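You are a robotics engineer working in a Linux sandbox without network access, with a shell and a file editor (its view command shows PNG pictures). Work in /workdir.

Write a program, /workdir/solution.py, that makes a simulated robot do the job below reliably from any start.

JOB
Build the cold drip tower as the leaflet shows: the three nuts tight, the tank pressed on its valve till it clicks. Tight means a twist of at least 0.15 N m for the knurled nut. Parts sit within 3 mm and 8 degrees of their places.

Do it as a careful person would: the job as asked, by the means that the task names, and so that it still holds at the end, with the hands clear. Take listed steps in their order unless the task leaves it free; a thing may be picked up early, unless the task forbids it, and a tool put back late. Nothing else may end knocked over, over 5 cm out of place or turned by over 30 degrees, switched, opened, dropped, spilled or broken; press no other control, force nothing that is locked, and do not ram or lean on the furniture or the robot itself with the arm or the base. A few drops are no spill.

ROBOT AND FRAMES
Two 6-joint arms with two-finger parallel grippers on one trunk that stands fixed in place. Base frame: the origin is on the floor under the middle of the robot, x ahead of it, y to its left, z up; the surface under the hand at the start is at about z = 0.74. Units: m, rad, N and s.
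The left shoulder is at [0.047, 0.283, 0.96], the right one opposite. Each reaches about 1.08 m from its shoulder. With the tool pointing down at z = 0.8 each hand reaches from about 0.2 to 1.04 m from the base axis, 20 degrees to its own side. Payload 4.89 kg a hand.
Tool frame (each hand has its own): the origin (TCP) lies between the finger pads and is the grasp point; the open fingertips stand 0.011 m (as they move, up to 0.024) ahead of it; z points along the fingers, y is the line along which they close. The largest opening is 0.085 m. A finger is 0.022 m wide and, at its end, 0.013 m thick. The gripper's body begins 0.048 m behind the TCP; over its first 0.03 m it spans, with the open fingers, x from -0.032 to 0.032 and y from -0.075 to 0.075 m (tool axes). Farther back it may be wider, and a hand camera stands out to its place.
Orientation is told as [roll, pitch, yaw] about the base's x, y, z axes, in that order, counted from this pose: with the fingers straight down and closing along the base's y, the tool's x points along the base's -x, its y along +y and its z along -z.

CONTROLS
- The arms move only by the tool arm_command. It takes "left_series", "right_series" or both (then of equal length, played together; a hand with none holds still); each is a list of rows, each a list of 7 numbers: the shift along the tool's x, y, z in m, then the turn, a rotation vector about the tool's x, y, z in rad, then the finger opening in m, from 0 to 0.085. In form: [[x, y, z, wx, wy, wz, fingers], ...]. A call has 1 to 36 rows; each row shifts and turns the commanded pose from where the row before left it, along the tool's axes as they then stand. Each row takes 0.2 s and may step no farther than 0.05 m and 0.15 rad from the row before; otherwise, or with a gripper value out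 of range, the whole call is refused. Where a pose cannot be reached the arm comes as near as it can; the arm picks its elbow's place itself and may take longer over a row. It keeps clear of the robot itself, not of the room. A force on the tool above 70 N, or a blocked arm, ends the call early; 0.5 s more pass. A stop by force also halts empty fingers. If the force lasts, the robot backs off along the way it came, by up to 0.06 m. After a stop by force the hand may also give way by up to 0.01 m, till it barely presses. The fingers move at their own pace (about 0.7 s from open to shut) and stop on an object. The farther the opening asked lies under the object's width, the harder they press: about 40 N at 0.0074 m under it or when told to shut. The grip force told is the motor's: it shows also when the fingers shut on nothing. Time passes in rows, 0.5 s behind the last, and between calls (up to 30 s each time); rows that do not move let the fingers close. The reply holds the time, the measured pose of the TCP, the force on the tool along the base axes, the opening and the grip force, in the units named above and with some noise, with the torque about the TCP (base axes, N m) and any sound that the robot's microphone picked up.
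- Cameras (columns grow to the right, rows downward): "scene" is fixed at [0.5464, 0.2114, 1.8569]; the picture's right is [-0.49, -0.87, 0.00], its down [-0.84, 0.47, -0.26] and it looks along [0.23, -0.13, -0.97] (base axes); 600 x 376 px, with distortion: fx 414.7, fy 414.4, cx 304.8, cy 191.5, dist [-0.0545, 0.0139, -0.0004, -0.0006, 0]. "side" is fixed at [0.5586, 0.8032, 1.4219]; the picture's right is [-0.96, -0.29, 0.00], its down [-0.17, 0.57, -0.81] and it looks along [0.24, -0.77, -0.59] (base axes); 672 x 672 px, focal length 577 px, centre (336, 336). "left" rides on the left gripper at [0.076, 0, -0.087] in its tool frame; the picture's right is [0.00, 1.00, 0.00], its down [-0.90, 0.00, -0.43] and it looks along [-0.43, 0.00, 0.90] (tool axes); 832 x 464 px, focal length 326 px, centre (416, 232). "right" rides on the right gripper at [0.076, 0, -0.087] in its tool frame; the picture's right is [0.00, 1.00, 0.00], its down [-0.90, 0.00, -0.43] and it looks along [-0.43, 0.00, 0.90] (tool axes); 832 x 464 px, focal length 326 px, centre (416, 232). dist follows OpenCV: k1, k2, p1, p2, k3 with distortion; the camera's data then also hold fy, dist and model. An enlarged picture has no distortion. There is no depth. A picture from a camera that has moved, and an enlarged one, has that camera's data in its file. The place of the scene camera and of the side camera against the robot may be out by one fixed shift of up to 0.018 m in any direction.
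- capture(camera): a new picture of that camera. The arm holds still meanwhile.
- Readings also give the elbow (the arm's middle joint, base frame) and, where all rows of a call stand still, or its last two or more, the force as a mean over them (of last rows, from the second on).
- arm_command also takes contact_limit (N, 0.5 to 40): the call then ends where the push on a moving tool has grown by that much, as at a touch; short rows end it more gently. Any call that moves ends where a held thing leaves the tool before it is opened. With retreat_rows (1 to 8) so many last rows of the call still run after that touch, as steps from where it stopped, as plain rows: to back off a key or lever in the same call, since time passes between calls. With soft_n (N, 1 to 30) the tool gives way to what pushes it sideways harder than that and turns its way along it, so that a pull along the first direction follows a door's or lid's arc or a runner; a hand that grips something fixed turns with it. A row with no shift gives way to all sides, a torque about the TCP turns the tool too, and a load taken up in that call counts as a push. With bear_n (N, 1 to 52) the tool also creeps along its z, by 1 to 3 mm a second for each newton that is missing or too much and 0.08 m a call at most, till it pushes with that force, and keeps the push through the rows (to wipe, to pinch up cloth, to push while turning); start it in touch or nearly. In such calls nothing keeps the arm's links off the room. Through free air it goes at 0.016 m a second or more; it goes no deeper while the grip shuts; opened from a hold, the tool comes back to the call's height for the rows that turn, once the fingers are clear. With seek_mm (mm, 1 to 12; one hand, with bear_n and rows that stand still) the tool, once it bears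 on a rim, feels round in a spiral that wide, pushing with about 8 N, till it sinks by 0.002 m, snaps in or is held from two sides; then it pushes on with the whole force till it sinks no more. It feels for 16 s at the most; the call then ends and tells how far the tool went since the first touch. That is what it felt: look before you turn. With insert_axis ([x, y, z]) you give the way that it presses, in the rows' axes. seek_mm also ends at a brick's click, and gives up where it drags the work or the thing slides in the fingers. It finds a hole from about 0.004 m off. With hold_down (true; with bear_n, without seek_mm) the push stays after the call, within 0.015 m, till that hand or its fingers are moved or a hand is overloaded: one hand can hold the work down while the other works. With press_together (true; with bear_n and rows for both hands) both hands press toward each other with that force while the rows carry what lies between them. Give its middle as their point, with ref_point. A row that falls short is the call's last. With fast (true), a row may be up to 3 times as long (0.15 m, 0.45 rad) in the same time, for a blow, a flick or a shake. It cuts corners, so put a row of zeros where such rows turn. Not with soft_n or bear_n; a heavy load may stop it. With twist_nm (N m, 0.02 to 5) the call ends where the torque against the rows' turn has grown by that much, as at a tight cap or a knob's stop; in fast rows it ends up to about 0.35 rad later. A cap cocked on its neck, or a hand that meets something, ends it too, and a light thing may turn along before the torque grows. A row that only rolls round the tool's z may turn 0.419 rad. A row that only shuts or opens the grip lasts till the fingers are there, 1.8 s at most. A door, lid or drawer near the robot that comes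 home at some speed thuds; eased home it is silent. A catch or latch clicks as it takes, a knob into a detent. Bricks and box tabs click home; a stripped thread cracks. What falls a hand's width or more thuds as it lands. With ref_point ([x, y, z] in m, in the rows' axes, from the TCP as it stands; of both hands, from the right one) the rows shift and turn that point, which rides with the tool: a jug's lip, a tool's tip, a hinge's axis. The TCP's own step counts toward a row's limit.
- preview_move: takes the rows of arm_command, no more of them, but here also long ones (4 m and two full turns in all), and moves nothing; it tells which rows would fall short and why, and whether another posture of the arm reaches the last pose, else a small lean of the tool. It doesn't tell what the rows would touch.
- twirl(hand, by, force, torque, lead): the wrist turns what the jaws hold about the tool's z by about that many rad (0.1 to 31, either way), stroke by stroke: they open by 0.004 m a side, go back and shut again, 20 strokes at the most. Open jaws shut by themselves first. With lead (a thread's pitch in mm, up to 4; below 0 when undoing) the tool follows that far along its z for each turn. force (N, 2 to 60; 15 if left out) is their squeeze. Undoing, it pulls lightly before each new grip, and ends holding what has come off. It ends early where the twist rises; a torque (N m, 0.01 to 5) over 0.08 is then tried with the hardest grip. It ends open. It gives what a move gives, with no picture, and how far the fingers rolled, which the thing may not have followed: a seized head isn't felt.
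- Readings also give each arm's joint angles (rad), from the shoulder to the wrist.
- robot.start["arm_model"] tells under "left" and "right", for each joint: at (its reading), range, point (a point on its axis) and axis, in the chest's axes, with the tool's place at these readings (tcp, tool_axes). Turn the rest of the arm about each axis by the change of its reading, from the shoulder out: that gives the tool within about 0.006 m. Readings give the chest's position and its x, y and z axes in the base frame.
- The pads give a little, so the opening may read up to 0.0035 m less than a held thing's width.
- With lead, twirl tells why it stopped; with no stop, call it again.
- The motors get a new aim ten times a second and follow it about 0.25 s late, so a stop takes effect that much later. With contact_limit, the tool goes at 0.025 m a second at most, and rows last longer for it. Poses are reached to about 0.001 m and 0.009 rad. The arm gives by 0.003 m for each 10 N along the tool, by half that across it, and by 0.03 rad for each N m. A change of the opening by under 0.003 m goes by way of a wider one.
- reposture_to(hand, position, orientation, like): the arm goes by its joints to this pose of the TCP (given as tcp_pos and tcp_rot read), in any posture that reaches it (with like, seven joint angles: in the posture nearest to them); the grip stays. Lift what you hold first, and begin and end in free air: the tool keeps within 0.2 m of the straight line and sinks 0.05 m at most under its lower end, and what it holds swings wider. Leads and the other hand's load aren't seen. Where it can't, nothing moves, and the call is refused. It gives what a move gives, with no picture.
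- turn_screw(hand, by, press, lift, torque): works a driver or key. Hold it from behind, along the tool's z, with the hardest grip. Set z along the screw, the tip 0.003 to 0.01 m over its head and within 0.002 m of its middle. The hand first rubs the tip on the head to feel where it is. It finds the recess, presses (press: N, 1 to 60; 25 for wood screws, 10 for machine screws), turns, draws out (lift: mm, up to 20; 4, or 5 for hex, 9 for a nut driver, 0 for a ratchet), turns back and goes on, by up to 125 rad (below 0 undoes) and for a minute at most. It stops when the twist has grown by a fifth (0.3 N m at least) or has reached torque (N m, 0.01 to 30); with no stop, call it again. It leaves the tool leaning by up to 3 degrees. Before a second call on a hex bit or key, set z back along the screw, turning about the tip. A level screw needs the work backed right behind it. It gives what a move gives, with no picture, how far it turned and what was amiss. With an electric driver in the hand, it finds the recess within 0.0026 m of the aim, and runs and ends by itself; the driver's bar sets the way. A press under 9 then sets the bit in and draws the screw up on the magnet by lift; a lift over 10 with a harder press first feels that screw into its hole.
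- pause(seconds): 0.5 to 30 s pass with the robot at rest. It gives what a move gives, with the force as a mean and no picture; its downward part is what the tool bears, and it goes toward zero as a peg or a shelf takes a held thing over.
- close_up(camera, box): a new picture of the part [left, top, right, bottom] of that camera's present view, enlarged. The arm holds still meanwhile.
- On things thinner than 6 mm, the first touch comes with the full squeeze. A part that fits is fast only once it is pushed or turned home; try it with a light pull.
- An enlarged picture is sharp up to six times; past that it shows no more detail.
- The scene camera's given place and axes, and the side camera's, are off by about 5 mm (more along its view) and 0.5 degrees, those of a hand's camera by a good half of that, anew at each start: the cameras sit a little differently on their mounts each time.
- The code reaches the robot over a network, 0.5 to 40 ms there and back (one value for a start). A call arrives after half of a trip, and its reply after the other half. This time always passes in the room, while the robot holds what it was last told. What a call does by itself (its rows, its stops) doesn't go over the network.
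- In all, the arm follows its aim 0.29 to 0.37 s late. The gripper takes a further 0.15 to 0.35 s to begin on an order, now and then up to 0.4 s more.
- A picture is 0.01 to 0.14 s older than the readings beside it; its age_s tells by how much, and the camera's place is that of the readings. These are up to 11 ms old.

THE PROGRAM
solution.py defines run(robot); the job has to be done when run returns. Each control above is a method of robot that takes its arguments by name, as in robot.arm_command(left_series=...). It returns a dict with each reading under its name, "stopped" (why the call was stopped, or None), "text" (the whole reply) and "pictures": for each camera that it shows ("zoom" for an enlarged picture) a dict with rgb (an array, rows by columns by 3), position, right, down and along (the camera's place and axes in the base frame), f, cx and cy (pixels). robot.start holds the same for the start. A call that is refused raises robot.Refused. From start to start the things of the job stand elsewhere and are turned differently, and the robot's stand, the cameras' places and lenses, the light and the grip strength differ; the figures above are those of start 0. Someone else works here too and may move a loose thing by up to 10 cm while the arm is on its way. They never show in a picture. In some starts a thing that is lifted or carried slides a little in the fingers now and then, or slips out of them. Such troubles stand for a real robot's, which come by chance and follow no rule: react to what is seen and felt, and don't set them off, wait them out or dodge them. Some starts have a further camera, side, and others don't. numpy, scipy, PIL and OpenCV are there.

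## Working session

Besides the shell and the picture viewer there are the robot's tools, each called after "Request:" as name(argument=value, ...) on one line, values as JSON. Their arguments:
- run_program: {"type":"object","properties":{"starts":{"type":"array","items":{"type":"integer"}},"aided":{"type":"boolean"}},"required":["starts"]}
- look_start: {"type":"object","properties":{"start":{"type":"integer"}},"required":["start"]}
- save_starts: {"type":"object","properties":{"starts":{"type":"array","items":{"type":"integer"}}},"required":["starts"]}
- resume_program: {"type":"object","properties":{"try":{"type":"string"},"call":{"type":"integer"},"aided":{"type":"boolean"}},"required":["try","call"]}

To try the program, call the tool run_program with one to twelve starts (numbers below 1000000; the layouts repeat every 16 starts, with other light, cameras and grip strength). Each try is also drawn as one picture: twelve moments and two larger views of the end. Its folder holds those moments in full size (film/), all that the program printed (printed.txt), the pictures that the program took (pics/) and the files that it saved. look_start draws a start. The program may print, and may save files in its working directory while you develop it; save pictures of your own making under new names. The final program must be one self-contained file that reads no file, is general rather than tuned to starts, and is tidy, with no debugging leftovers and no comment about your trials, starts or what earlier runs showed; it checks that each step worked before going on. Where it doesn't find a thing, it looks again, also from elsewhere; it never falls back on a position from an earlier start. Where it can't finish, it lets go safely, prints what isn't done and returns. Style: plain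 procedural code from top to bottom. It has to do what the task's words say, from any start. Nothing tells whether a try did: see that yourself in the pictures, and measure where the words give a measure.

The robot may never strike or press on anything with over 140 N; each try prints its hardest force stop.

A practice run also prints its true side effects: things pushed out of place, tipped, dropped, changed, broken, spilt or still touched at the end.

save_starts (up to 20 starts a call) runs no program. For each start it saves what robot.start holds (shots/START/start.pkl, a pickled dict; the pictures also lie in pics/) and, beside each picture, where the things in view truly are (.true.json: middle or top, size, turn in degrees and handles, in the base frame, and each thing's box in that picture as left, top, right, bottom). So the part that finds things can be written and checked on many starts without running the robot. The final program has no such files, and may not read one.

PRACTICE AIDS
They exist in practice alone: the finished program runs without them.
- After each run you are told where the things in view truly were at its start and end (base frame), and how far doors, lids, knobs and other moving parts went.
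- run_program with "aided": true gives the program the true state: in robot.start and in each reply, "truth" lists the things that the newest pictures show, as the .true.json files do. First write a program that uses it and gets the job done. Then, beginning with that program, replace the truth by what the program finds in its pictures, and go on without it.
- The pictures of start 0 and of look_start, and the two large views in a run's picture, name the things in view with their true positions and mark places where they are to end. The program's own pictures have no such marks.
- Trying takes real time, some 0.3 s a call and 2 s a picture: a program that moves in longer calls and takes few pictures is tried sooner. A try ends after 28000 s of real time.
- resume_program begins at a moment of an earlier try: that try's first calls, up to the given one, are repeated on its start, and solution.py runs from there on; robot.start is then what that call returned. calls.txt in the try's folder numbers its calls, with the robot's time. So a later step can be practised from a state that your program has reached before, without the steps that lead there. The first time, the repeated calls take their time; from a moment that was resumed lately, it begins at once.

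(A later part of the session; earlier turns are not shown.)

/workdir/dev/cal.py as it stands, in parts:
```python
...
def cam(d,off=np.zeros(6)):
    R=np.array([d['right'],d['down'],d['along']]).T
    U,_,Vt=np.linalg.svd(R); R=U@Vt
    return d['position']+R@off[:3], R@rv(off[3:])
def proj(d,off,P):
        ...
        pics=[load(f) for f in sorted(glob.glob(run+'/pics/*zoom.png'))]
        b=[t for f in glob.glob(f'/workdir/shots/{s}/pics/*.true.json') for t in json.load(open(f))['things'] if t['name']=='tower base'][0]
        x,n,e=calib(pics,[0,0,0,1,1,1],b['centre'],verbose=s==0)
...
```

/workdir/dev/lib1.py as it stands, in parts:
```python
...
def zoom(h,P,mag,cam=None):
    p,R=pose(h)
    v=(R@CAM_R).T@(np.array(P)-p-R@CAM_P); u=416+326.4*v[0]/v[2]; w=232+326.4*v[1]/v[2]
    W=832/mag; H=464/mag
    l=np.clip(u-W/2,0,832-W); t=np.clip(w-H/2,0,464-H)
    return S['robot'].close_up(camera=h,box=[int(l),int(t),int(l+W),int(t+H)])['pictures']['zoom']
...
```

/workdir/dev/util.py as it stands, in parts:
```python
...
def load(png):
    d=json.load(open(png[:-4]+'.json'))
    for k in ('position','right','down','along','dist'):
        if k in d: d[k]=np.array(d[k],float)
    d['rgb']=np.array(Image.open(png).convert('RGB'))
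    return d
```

View /workdir/pics/m1.png

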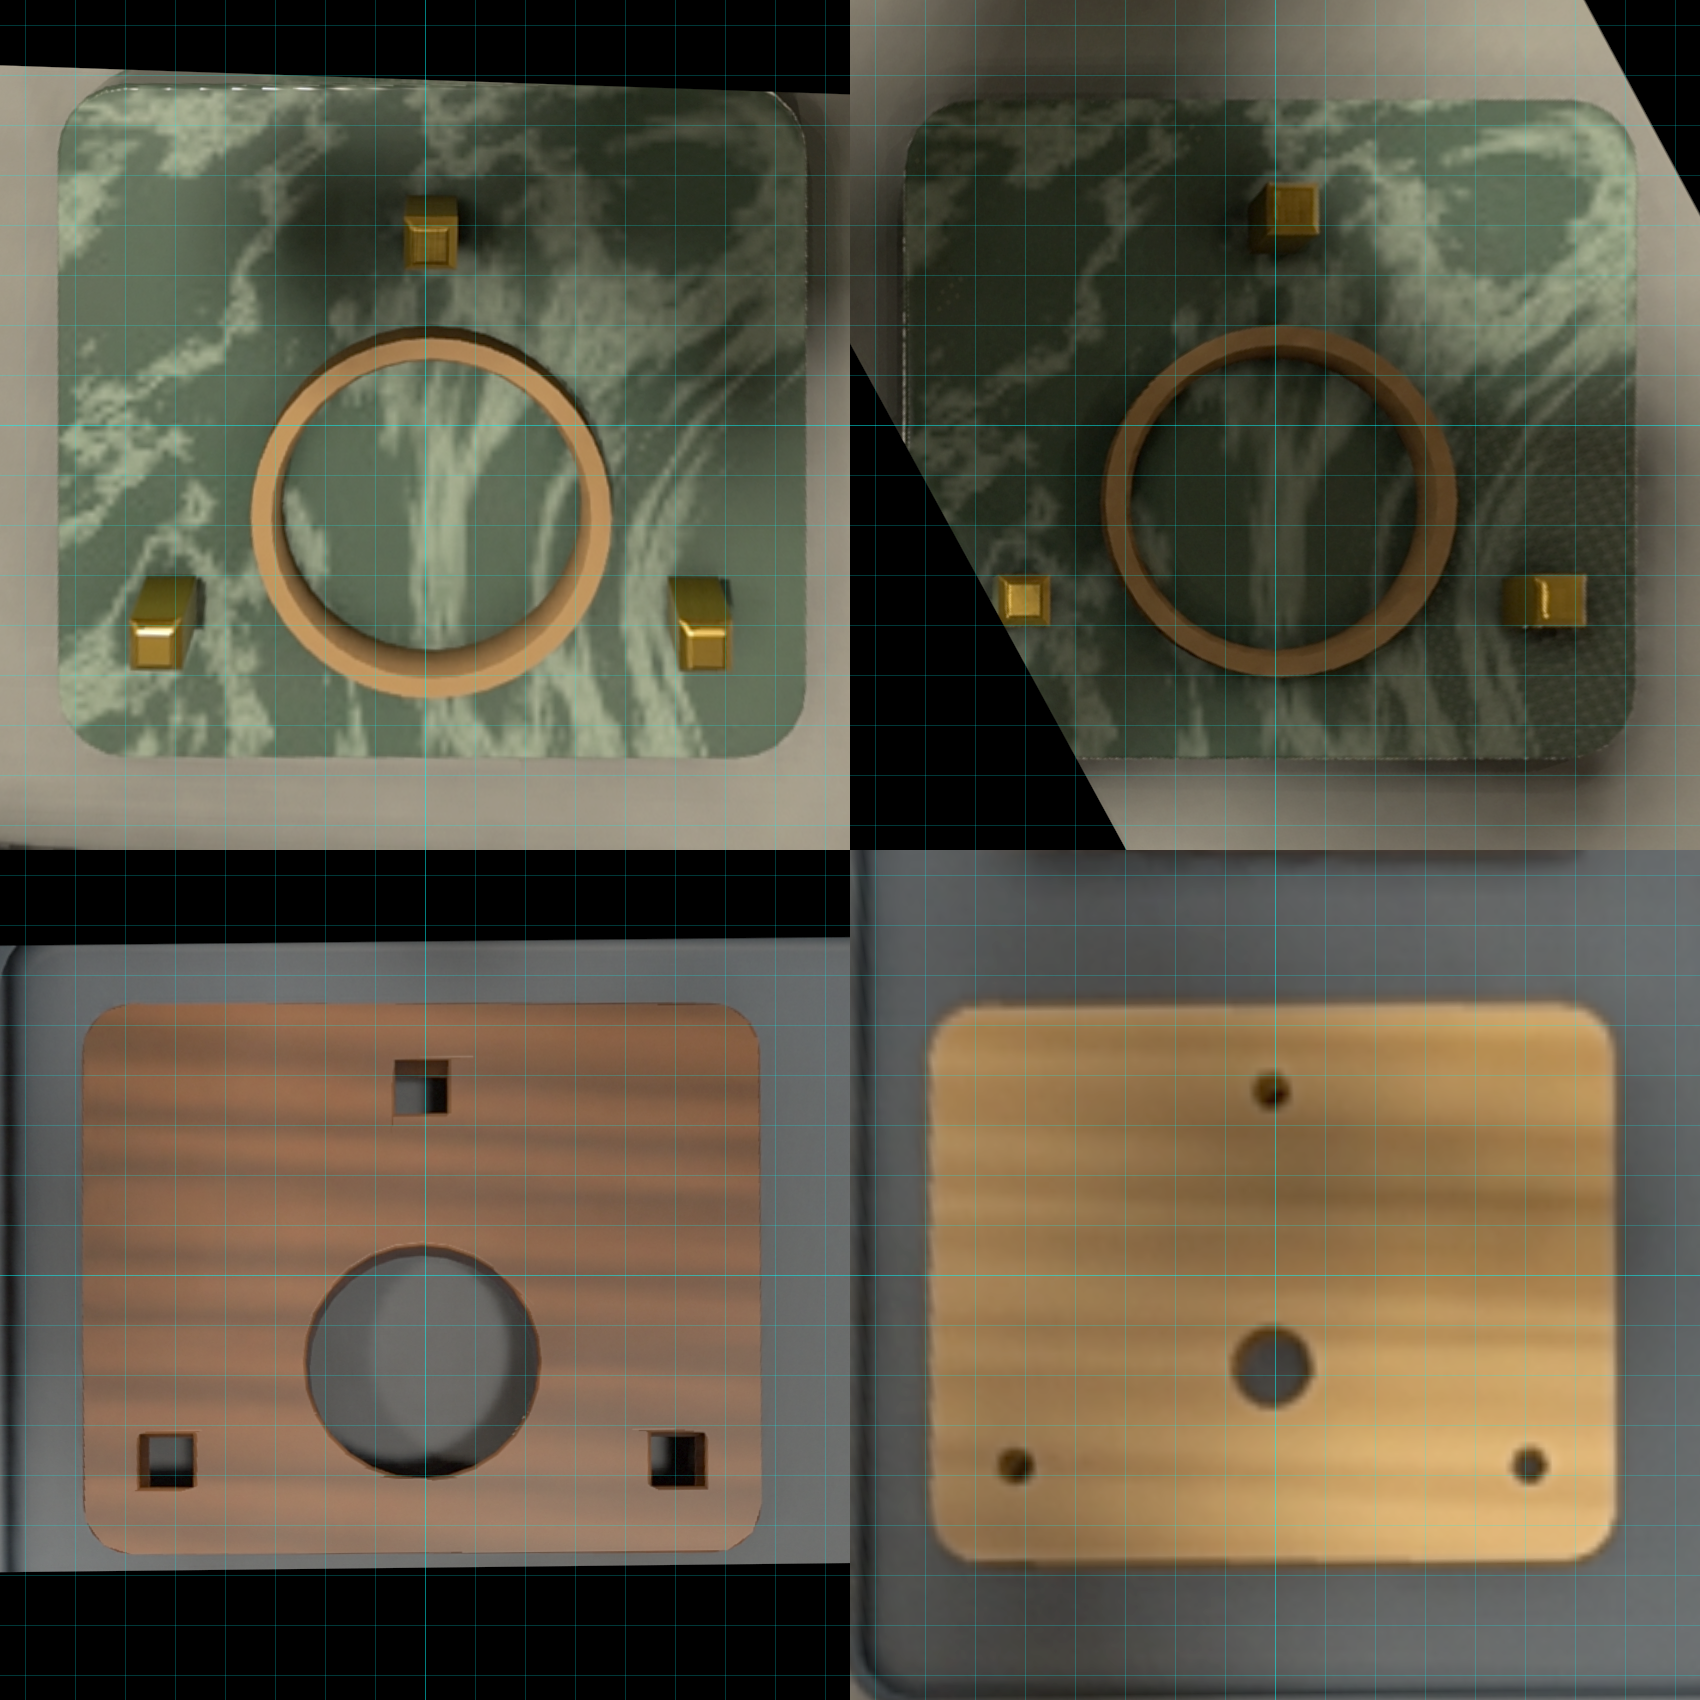

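```bash
cd /workdir; sed -i 's/P(19)/P(18)/' dev/meas2.py; python3 dev/meas2.py && echo ok
```

```text
ok
```

View /workdir/pics/m1.png

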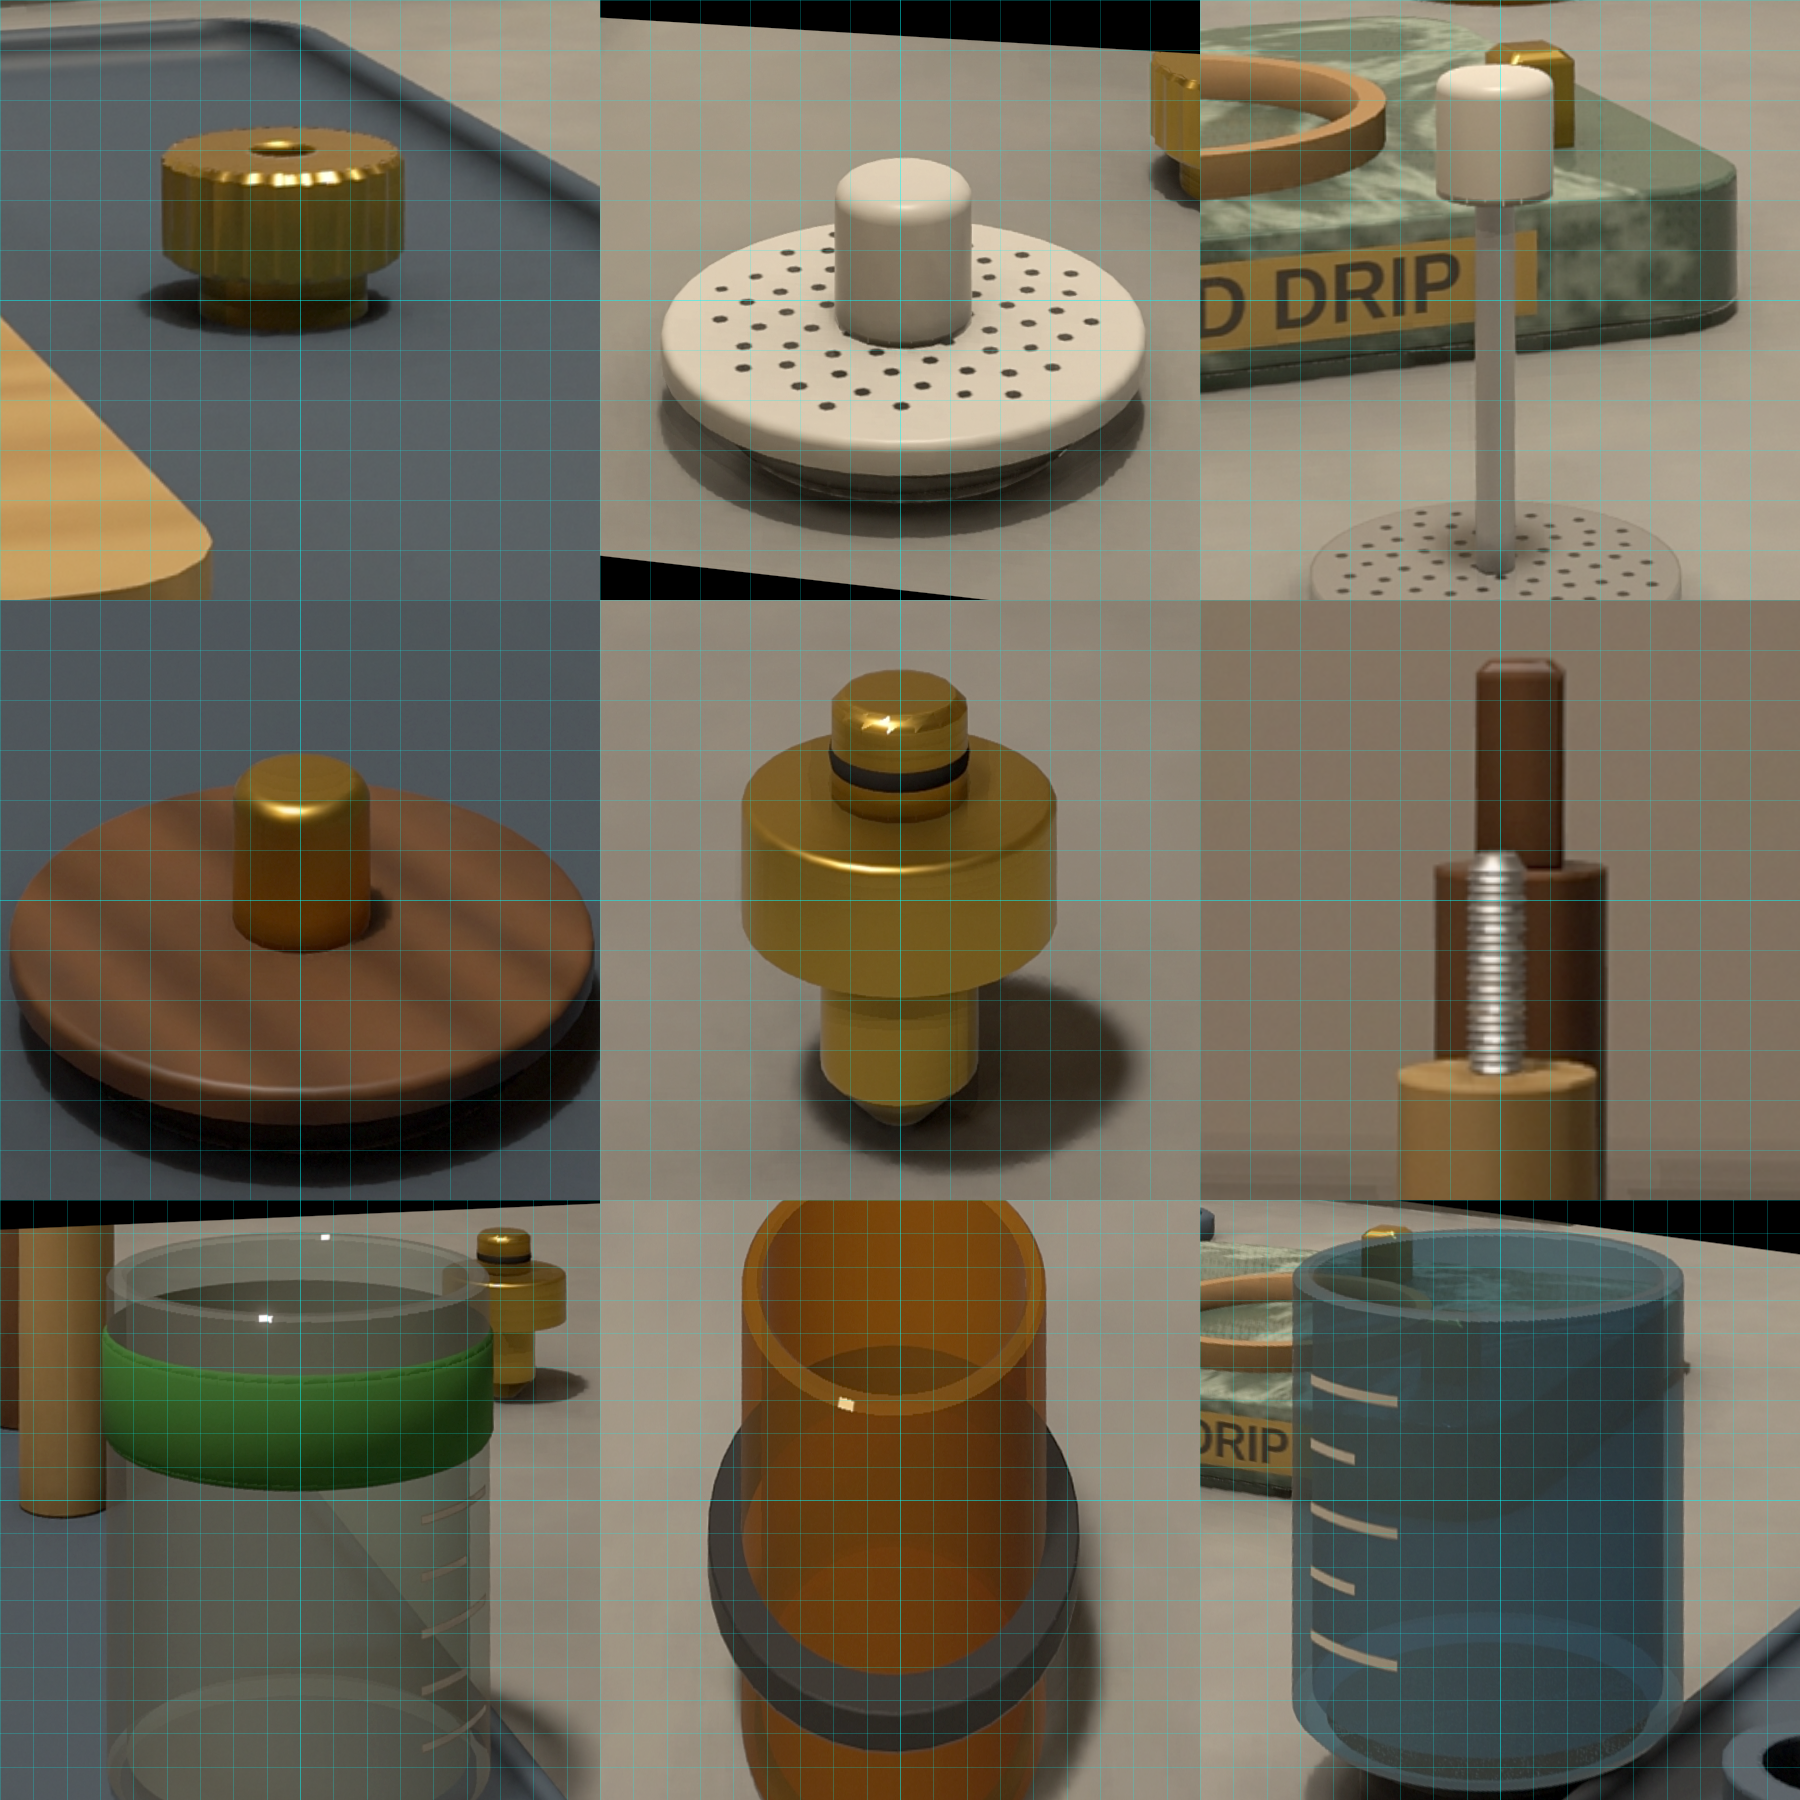

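```bash
cd /workdir; cat > dev/p0_head.py <<'EOF'
"""Builds the cold drip tower in the order of its leaflet, with both arms and both hand cameras."""
import cv2
import numpy as np
from scipy import ndimage
from scipy.spatial.transform import Rotation

MM = 0.001
EYE = np.eye(3)
UP = EYE[2]
SIDE = {'left': 1, 'right': -1}
OTHER = {'left': 'right', 'right': 'left'}


# ---------------------------------------------------------------- poses: (position, rotation matrix)

def turn(vector):
    return Rotation.from_rotvec(vector).as_matrix()


def turn_of(matrix):
    return Rotation.from_matrix(matrix).as_rotvec()


def unit(v):
    return v / np.maximum(np.linalg.norm(v, axis=-1, keepdims=True), 1e-12)


def upright(x, y, z, yaw=0.0):
    return np.array([x, y, z], float), turn(UP * yaw)


def chain(a, b):
    return a[0] + a[1] @ b[0], a[1] @ b[1]


def inverse(a):
    return -a[1].T @ a[0], a[1].T


def shifted(pose, by):
    return pose[0] + by, pose[1]


def placed(pose, points):
    return np.asarray(points) @ pose[1].T + pose[0]


def yaw_of(pose):
    return np.arctan2(pose[1][1, 0], pose[1][0, 0])


def lean_of(pose):
    return np.arccos(np.clip(pose[1][2, 2], -1, 1))


def wrap(angle, period=2 * np.pi):
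    return (angle + period / 2) % period - period / 2


EOF
cat > dev/p1_shapes.py <<'EOF'
# ---------------------------------------------------------------- the parts, as stacks of prisms (sizes in mm)

SOLID, GLASS, HOLE = 0, 1, 2


def slab(half_x, half_y, corner, z0, z1, at=(0, 0), kind=SOLID):
    return (kind,) + tuple(v * MM for v in (at[0], at[1], half_x, half_y, corner, z0, z1))


def disc(radius, z0, z1, at=(0, 0), kind=SOLID):
    return slab(radius, radius, radius, z0, z1, at, kind)


POSTS = [(0, 56), (-52, -20), (52, -20)]
SHAPES = {
    'base': [slab(75, 67.5, 14, 0, 20, (0, 15)), disc(35.5, 20, 26), disc(31.3, 20, 26, kind=HOLE)]
    + [slab(5, 5, 0.3, 20, 32.6, at) for at in POSTS] + [slab(3.7, 3.7, 0.3, 32.6, 34, at) for at in POSTS],
    'carafe': [disc(28.5, 0, 76, kind=GLASS), disc(26, 3, 76, kind=GLASS), disc(29, 52, 68), disc(28.5, 52, 68, kind=HOLE)],
    'dark leg': [disc(10, 0, 100), slab(5, 5, 0.3, 100, 122.8), slab(3.8, 3.8, 0.3, 122.8, 124)],
    'dark deck': [slab(69, 56, 11, 0, 10, (0, 18)), disc(23.6, 0, 10, kind=HOLE)]
    + [slab(5.6, 5.6, 0.2, 0, 10, at, HOLE) for at in POSTS],
    'cup': [disc(23, 0, 66, kind=GLASS), disc(20.5, 3, 66, kind=GLASS), disc(28, 24, 29), disc(23, 24, 29, kind=HOLE)],
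    'sieve': [disc(18.8, 0, 3), disc(2, 3, 41), disc(6, 41, 53)],
    'plate': [disc(19, 0, 5), disc(24.3, 5, 8.5), disc(7, 8.5, 22)],
    'pale leg': [disc(10, 0, 85), disc(2.9, 85, 106.5)],
    'pale deck': [slab(69, 56, 11, 0, 10, (0, 18)), disc(8.2, 0, 10, kind=HOLE)]
    + [disc(3.6, 0, 10, at, HOLE) for at in POSTS],
    'nut': [disc(8.5, 0, 5.5), disc(12, 5.5, 15.7), disc(3.3, 0, 15.7, kind=HOLE)],
    'valve': [disc(3, 0, 4), disc(7.7, 4, 18), disc(16, 18, 31.7), disc(6.9, 31.7, 41)],
    'tank': [disc(18, 0, 10), disc(29, 10, 76, kind=GLASS), disc(26.5, 13, 76, kind=GLASS)],
    'lid': [disc(24, 0, 5), disc(29.5, 5, 8.6), disc(7, 8.6, 22)],
}


def prism_distance(prism, points):
    """Signed distance from points to one prism, in the frame of its part."""
    _, x, y, half_x, half_y, corner, z0, z1 = prism
    dx = np.abs(points[..., 0] - x) - (half_x - corner)
    dy = np.abs(points[..., 1] - y) - (half_y - corner)
    side = np.hypot(np.maximum(dx, 0), np.maximum(dy, 0)) + np.minimum(np.maximum(dx, dy), 0) - corner
    end = np.maximum(z0 - points[..., 2], points[..., 2] - z1)
    return np.hypot(np.maximum(side, 0), np.maximum(end, 0)) + np.minimum(np.maximum(side, end), 0)


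def perimeter(prism):
    _, x, y, half_x, half_y, corner, _, _ = prism
    angle = (np.arange(97) + 0.5) * np.pi / 48
    way = np.stack([np.cos(angle), np.sin(angle)], 1)
    return np.sign(way) * [half_x - corner, half_y - corner] + corner * way + [x, y]


def outline(prism):
    """Evenly spaced points round a prism, and the tangents there."""
    line = perimeter(prism)
    along = np.concatenate([[0], np.cumsum(np.linalg.norm(np.diff(line, axis=0), axis=1))])
    count = int(along[-1] / np.clip(along[-1] / 60, 1.5 * MM, 4 * MM))
    at = (np.arange(count) + 0.5) * along[-1] / count
    ahead, behind = (np.stack([np.interp(at + step, along, line[:, k]) for k in (0, 1)], 1) for step in (0.3 * MM, -0.3 * MM))
    return (ahead + behind) / 2, unit(ahead - behind)


def model_edges(shape, eye):
    """Points and tangents on the rims of a shape and on its side outlines as seen from the eye."""
    points, tangents = [], []
    for prism in shape:
        kind, x, y, _, _, _, z0, z1 = prism
        rim, way = outline(prism)
        for z in (z0, z1):
            points.append(np.column_stack([rim, np.full(len(rim), z)]))
            tangents.append(np.column_stack([way, np.zeros(len(rim))]))
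        if kind != HOLE and z1 - z0 > 3 * MM and prism_distance(prism, np.array([eye[0], eye[1], z0 + MM])) > 5 * MM:
            line = perimeter(prism)
            bearing = wrap(np.arctan2(line[:, 1] - eye[1], line[:, 0] - eye[0]) - np.arctan2(y - eye[1], x - eye[0]))
            heights = np.arange(z0 + MM, z1 - 0.5 * MM, np.clip((z1 - z0) / 12, MM, 3 * MM))
            for corner in line[[bearing.argmin(), bearing.argmax()]]:
                points.append(np.column_stack([np.tile(corner, (len(heights), 1)), heights]))
                tangents.append(np.tile(UP, (len(heights), 1)))
    return np.vstack(points), np.vstack(tangents)


RAY_STEPS = (np.concatenate([np.arange(0.8, 12, 1.0), np.arange(12, 40, 2.0), np.arange(40, 330, 5.0)]) * MM).astype(np.float32)


def hidden(points, eye, shape, pose):
    """Which of the points the shape hides from the eye."""
    points, eye = placed(inverse(pose), points), placed(inverse(pose), eye)
    rays = unit(eye - points)
    size = max(np.hypot(np.hypot(p[1], p[2]) + np.hypot(p[3], p[4]), max(abs(p[6]), abs(p[7]))) for p in shape)
    near = np.linalg.norm(np.cross(points, rays), axis=1) < size
    result = np.zeros(len(points), bool)
    if near.any():
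        steps = RAY_STEPS[RAY_STEPS < min(np.linalg.norm(eye - points[0]) - 15 * MM, np.linalg.norm(points, axis=1).max() + size)]
        samples = points[near, None].astype(np.float32) + rays[near, None].astype(np.float32) * steps[:, None]
        inside = np.zeros(samples.shape[:2], bool)
        for prism in shape:
            if prism[0] == SOLID:
                inside |= prism_distance(prism, samples) < -0.1 * MM
            elif prism[0] == HOLE:
                inside &= prism_distance(prism, samples) > 0.1 * MM
        result[near] = inside.any(1)
    return result


EOF
cat > dev/p2_fit.py <<'EOF'
# ---------------------------------------------------------------- fitting a shape to the edges in pictures

PROFILE = np.linspace(-1, 1, 61)
FLAT = np.array([1, 1, 0, 0, 0, 1])


def camera_of(picture):
    """The pose of the camera that took a picture, corrected for how it sits on its mount."""
    error = picture['mount']
    return chain(picture['pose'], (error[:3], turn(error[3:])))


def project(picture, points):
    local = placed(inverse(camera_of(picture)), points)
    pixels = local[..., :2] / np.maximum(local[..., 2:], 1e-3) * picture['f'] + [picture['cx'] - 0.5, picture['cy'] - 0.5]
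    return pixels.astype(np.float32)


def in_view(picture, points, blockers):
    height, width = picture['image'].shape[:2]
    pixels = project(picture, points)
    seen = ((pixels > 4) & (pixels < [width - 5, height - 5])).all(1)
    for shape, pose in blockers:
        if seen.any():
            seen[seen] = ~hidden(points[seen], camera_of(picture)[0], shape, pose)
    return seen


def sample(image, pixels):
    return cv2.remap(image, pixels[..., 0], pixels[..., 1], cv2.INTER_LINEAR, borderMode=cv2.BORDER_REPLICATE)


def visible_edges(picture, shape, pose, others):
    """The shape's edge points that this picture shows, with their tangents, in the shape's frame."""
    eye = camera_of(picture)[0]
    points, tangents = model_edges(shape, placed(inverse(pose), eye))
    seen = in_view(picture, placed(pose, points), [(shape, pose)] + list(others) + picture['hands'])
    seen &= np.linalg.norm(np.cross(unit(placed(pose, points) - eye), tangents @ pose[1].T), axis=1) > 0.2
    return points[seen], tangents[seen]


def edge_profiles(picture, edges, pose, span):
    """For each edge point: its place, its normal across the view, and the edge strength along that normal."""
    points, tangents = placed(pose, edges[0]), edges[1] @ pose[1].T
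    rays = points - camera_of(picture)[0]
    normals = unit(np.cross(rays, tangents))
    pixel = np.linalg.norm(rays, axis=1).mean() / picture['f']
    centre = project(picture, points)
    across = (project(picture, points + normals * MM) - centre)[:, None] / MM
    along = unit(project(picture, points + tangents * MM) - centre)[:, None]
    line = centre[:, None] + across * (PROFILE * span).astype(np.float32)[:, None]
    half = across * np.float32(max(0.8 * pixel, span / 40))
    stride = np.float32(np.clip(0.5 * MM / pixel, 0.8, 2))
    one, two = (sum(sample(picture['image'], line + sign * half + along * (k * stride)) for k in (-1, 0, 1)) / 3 + 10
                for sign in (1, -1))
    change = (one - two) / (one + two)
    grey = change.mean(2)
    strength = np.sqrt(grey ** 2 + 4 * ((change - grey[..., None]) ** 2).sum(2))
    return points, normals, strength / (strength + 0.06)


def edge_offsets(strength, span, width):
    """The offset of the best edge near each model point, and how much it counts."""
    peak = (strength[:, 1:-1] >= strength[:, :-2]) & (strength[:, 1:-1] > strength[:, 2:])
    worth = peak * np.maximum(strength[:, 1:-1] - 0.2, 0) * np.exp(-0.5 * (PROFILE[1:-1] * span / width) ** 2)
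    best, rows = worth.argmax(1) + 1, np.arange(len(strength))
    before, at, after = (strength[rows, best + k] for k in (-1, 0, 1))
    part = np.clip(0.5 * (before - after) / np.minimum(before - 2 * at + after, -1e-6), -1, 1)
    return (PROFILE[best] + part * (PROFILE[1] - PROFILE[0])) * span, worth.max(1)


def pixel_size(picture, point):
    return np.linalg.norm(point - picture['pose'][0]) / picture['f']


def fit(pictures, shape, pose, spread, others=(), axes=EYE, pivot=None):
    """Moves a shape onto its edges in the pictures.

    spread gives how far it may be off: three shifts and three turns along the given axes, the turns about the pivot.
    Returns the pose, the share of its edge points that found an edge, and the number of points seen.
    """
    random = np.random.default_rng(0)
    pivot = pose[0] if pivot is None else pivot
    spread = np.asarray(spread, float)
    basis = (np.kron(np.eye(2), axes) * spread)[:, spread > 0]
    start, state = pose, np.zeros(basis.shape[1])

    def moved():
        step = basis @ state
        return pivot + step[:3] + turn(step[3:]) @ (start[0] - pivot), turn(step[3:]) @ start[1]

    def measure(views, span):
        parts = [edge_profiles(picture, edges, moved(), span) for picture, edges in views]
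        points, normals, strength = (np.concatenate(column) for column in zip(*parts))
        return np.hstack([normals, np.cross(points - pivot - basis[:3] @ state, normals)]) @ basis, strength

    def find_views():
        views = [(picture, visible_edges(picture, shape, moved(), others)) for picture in pictures]
        return [view for view in views if len(view[1][0]) > 5]

    views = find_views()
    if not views:
        return pose, 0.0, 0
    pixel = np.mean([pixel_size(picture, pose[0]) for picture, _ in views])
    fine = max(1.5 * pixel, 0.3 * MM)
    doubt = np.percentile(np.linalg.norm(measure(views, fine)[0], axis=1), 90)
    scale = 1.0
    while doubt * scale > 0.7 * fine:
        span = 2.5 * doubt * scale + 2 * fine
        slopes, strength = measure(views, span)
        strength = strength - ndimage.uniform_filter1d(strength, 21, axis=1)
        slopes, rows = (slopes * 30 / span).astype(np.float32), np.arange(len(slopes))[:, None]
        trials = random.normal(size=(500 * min(len(state) - 1, 3) + 300, len(state))) * scale
        for blur in (2.5, 1.8, 1.2, 0.8):
            smooth = ndimage.gaussian_filter1d(strength, blur, axis=1)
            index = np.clip((slopes @ trials.T.astype(np.float32) + 30.5).astype(np.int32), 0, 60)
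            score = smooth[rows, index].mean(0) - 0.002 * ((state + trials) ** 2).sum(1)
            elite = trials[np.argsort(-score)[:20]]
            trials = np.vstack([elite, np.repeat(elite, 15, 0) + random.normal(size=(300, len(state))) * scale * blur / 10])
        state = state + elite[0]
        scale *= 0.35
    views = find_views()
    if not views:
        return pose, 0.0, 0
    for width in (1.5 * fine, fine, 0.7 * fine, 0.7 * fine):
        slopes, strength = measure(views, 3 * fine)
        offsets, weights = edge_offsets(strength, 3 * fine, width)
        weighted = slopes.T * weights / fine ** 2
        state = state + np.linalg.solve(weighted @ slopes + np.eye(len(state)), weighted @ offsets - state)
    return moved(), float(((weights > 0.05) & (np.abs(offsets) < 0.7 * fine)).mean()), len(offsets)


EOF
cat > dev/tools.py <<'EOF'
import sys,json,glob,pickle,os
from PIL import Image
for f in sorted(glob.glob('/workdir/dev/p[0-4]_*.py')): exec(open(f).read())
def loadpic(png,mount=None):
    d=json.load(open(png[:-4]+'.json')); rgb=np.array(Image.open(png).convert('RGB'))
    R=Rotation.from_matrix(np.array([d['right'],d['down'],d['along']]).T).as_matrix()
    return dict(pose=(np.array(d['position']),R),f=d['f'],cx=d['cx'],cy=d['cy'],mount=np.zeros(6) if mount is None else mount,rgb=rgb,image=cv2.GaussianBlur(rgb.astype(np.float32),(0,0),0.7),hands=[])
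def draw(pic,items,others=(),up=1):
    im=(255*(pic['rgb']/255.)**0.7).astype(np.uint8)
    im=cv2.resize(im,None,fx=up,fy=up,interpolation=cv2.INTER_CUBIC)
    for k,(shape,pose) in enumerate(items):
        pts=visible_edges(pic,shape,pose,list(others)+[it for j,it in enumerate(items) if j!=k])[0]
        if len(pts)==0: continue
        for u,v in (project(pic,placed(pose,pts))+0.5)*up-0.5:
            cv2.circle(im,(int(u*16),int(v*16)),14,[(0,255,255),(255,0,255),(0,255,0)][k%3],-1,cv2.LINE_AA,4)
    return im
def crop(im,pic,P,half,up=1):
    u,v=(project(pic,np.array([P]))[0]*up).astype(int)
    big=np.pad(im,((half,half),(half,half),(0,0)))
    u=np.clip(u,0,im.shape[1]); v=np.clip(v,0,im.shape[0])
    return big[v:v+2*half,u:u+2*half][::-1,::-1]
def sheet(ims,cols,out='/workdir/pics/m1.png'):
    h=max(i.shape[0] for i in ims); w=max(i.shape[1] for i in ims)
    W=np.zeros((h*((len(ims)+cols-1)//cols),w*cols,3),np.uint8)
    for k,i in enumerate(ims): W[(k//cols)*h:(k//cols)*h+i.shape[0],(k%cols)*w:(k%cols)*w+i.shape[1]]=i
    Image.fromarray(W).save(out)
NAMES={'tower base':'base','coffee carafe':'carafe','filter cup':'cup','filter sieve':'sieve','shower plate':'plate','drip valve':'valve','tank lid':'lid','knurled nut':'nut'}
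def true_pose(t):
    n=NAMES.get(t['name'],t['name']); yaw=np.radians(t['yaw'])
    off={'base':15,'dark deck':18,'pale deck':18}.get(n,0)*MM
    p=np.array([t['centre'][0],t['centre'][1],t['foot_top_z'][0]])-turn(UP*yaw)@[0,off,0]
    return n,(p,turn(UP*yaw))
def truths(s):
    seen={}
    for f in sorted(glob.glob(f'/workdir/shots/{s%16}/pics/*.true.json')):
        for t in json.load(open(f))['things']: seen[(t['name'],tuple(t['centre']))]=t
    return [true_pose(t) for t in seen.values()]
def refine_shape(name,groups,params,iters=4):
    """groups: list of (pics,pose); params: list of lists of (prism,field) that change together"""
    shape=[list(p) for p in SHAPES[name]]; poses=[g[1] for g in groups]
    for it in range(iters):
        A=[];b=[];w=[]; n=len(params); G=len(groups)
        for gi,(pics,_) in enumerate(groups):
            pose=poses[gi]
            for pic in pics:
                eye=camera_of(pic)[0]; le=placed(inverse(pose),eye)
                pts,tan=model_edges(shape,le); own=np.concatenate([[k]*len(model_edges([p],le)[0]) for k,p in enumerate(shape)])
                seen=in_view(pic,placed(pose,pts),[(shape,pose)]+pic['hands'])
                if seen.sum()<5: continue
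                pts,tan,own=pts[seen],tan[seen],own[seen]
                width=[0.9,0.6,0.35,0.25,0.25,0.25][it]*MM
                P,N,S=edge_profiles(pic,(pts,tan),pose,3*width); off,wt=edge_offsets(S,3*width,width)
                J=np.zeros((len(P),n+4*G)); Nl=N@pose[1]
                for k,grp in enumerate(params):
                    for (pi,fld) in grp:
                        m=own==pi; pr=shape[pi]
                        if fld=='r':
                            flat=np.abs(tan[:,2])<0.5
                            out=np.where(flat[:,None],np.cross(tan,UP),unit((pts-[pr[1],pr[2],0])*[1,1,0]))
                            J[m,k]+=(out*Nl).sum(1)[m]
                        elif fld in('z0','z1'):
                            z=pr[6 if fld=='z0' else 7]; J[m&(np.abs(pts[:,2]-z)<1e-6),k]+=Nl[m&(np.abs(pts[:,2]-z)<1e-6),2]
                        elif fld=='x': J[m,k]+=Nl[m,0]*np.sign(pr[1])
                        elif fld=='y': J[m,k]+=Nl[m,1]
                J[:,n+4*gi:n+4*gi+3]=N; J[:,n+4*gi+3]=np.cross(P-pose[0],N)[:,2]
                A.append(J); b.append(off); w.append(wt)
        A=np.vstack(A); b=np.concatenate(b); w=np.concatenate(w)
        reg=np.diag([0.3]*n+[0.01,0.01,0.3,1e-5]*G)
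        d=np.linalg.solve((A.T*w)@A+reg,(A.T*w)@b)
        for k,grp in enumerate(params):
            for pi,fld in grp:
                pr=shape[pi]
                if fld=='r': pr[3]+=d[k];pr[4]+=d[k];pr[5]=max(pr[5]+d[k],0.0002) if pr[5]>0.001 else pr[5]
                elif fld=='x': pr[1]+=d[k]*np.sign(pr[1])
                else: pr[{'y':2,'z0':6,'z1':7}[fld]]+=d[k]
        for gi in range(G):
            e=d[n+4*gi:n+4*gi+4]; poses[gi]=(poses[gi][0]+e[:3],turn(UP*e[3])@poses[gi][1])
    print(name,'pose',np.round(poses[0][0],4))
    for p in shape: print('   ',p[0],np.round(np.array(p[1:])*1000,2))
    return shape,poses
EOF
cat > dev/t1.py <<'EOF'
exec(open('/workdir/dev/tools.py').read())
import time
X=pickle.load(open('/workdir/dev/cal.pkl','rb'))
groups=[]
for s in range(16):
    if s==10: continue
    run=glob.glob(f'/workdir/runs/00[67]_start{s}')[0]
    pics=[loadpic(f,X[s][6*(k//3):6*(k//3)+6]) for k,f in enumerate(sorted(glob.glob(run+'/pics/*zoom.png')))]
    p0=dict(truths(s))['base']
    t=time.time()
    pose,q,n=fit(pics[:2],SHAPES['base'],shifted(p0,[0.003,-0.002,0]),[4*MM,4*MM,0.5*MM,0,0,0.04])
    print(s,np.round((pose[0]-p0[0])*1000,1),round(np.degrees(wrap(yaw_of(pose)-yaw_of(p0))),2),round(q,2),n,round(time.time()-t,2))
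    groups.append((pics,pose))
sh,poses=refine_shape('base',groups,[[(0,'r')],[(0,'y')],[(1,'r')],[(1,'z1'),(2,'z1')],[(2,'r')],[(3,'r'),(4,'r'),(5,'r')],[(3,'y'),(6,'y')],[(4,'y'),(5,'y'),(7,'y'),(8,'y')],[(4,'x'),(5,'x'),(7,'x'),(8,'x')],[(6,'r'),(7,'r'),(8,'r')],[(3,'z1'),(4,'z1'),(5,'z1'),(6,'z0'),(7,'z0'),(8,'z0')],[(6,'z1'),(7,'z1'),(8,'z1')]],5)
sheet([draw(p,[(sh,poses[10])])[::-1,::-1] for p in groups[10][0][:2]],2)
EOF
python3 dev/t1.py
```

```text
0 [-0.6 -0.5 -0.2] 0.07 0.48 1251 0.28
1 [ 0.8  0.5 -0.3] -0.33 0.75 1280 0.29
2 [ 1.1 -0.2 -1.2] 0.63 0.68 1281 0.29
3 [0.  1.  0.5] -0.09 0.65 1212 0.27
4 [ 0.5 -0.3  0.5] -0.7 0.6 1269 0.28
5 [ 1.   0.8 -1.3] 0.18 0.54 1251 0.28
6 [-0.2  0.8 -0.8] 0.22 0.72 1227 0.28
7 [ 0.6 -0.5 -0.8] -0.33 0.71 1265 0.29
8 [-0.7 -0.1  0.3] -0.18 0.73 1221 0.28
9 [-0.7 -0.  -1.4] -0.09 0.53 1250 0.39
11 [ 1.3  0.1 -0.4] -0.01 0.71 1257 0.4
12 [-1.4 -0.2 -1. ] -0.09 0.72 1240 0.34
13 [-0.1  0.8 -0.9] -0.41 0.61 1224 0.42
14 [-0.2 -0.9 -1. ] 0.25 0.5 1224 0.43
15 [-0.7  0.  -0.5] 0.28 0.75 1248 0.43
base pose [0.8187 0.0277 0.7389]
    0 [ 0.   15.45 74.74 67.24 13.74  0.   20.  ]
    0 [ 0.    0.   35.18 35.18 35.18 20.   26.43]
    2 [ 0.    0.   30.96 30.96 30.96 20.   26.43]
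    0 [ 0.   56.16  4.78  4.78  0.3  20.   32.52]
    0 [-52.11 -19.98   4.78   4.78   0.3   20.    32.52]
    0 [ 52.11 -19.98   4.78   4.78   0.3   20.    32.52]
    0 [ 0.   56.16  3.68  3.68  0.3  32.52 33.88]
    0 [-52.11 -19.98   3.68   3.68   0.3   32.52  33.88]
    0 [ 52.11 -19.98   3.68   3.68   0.3   32.52  33.88]
```

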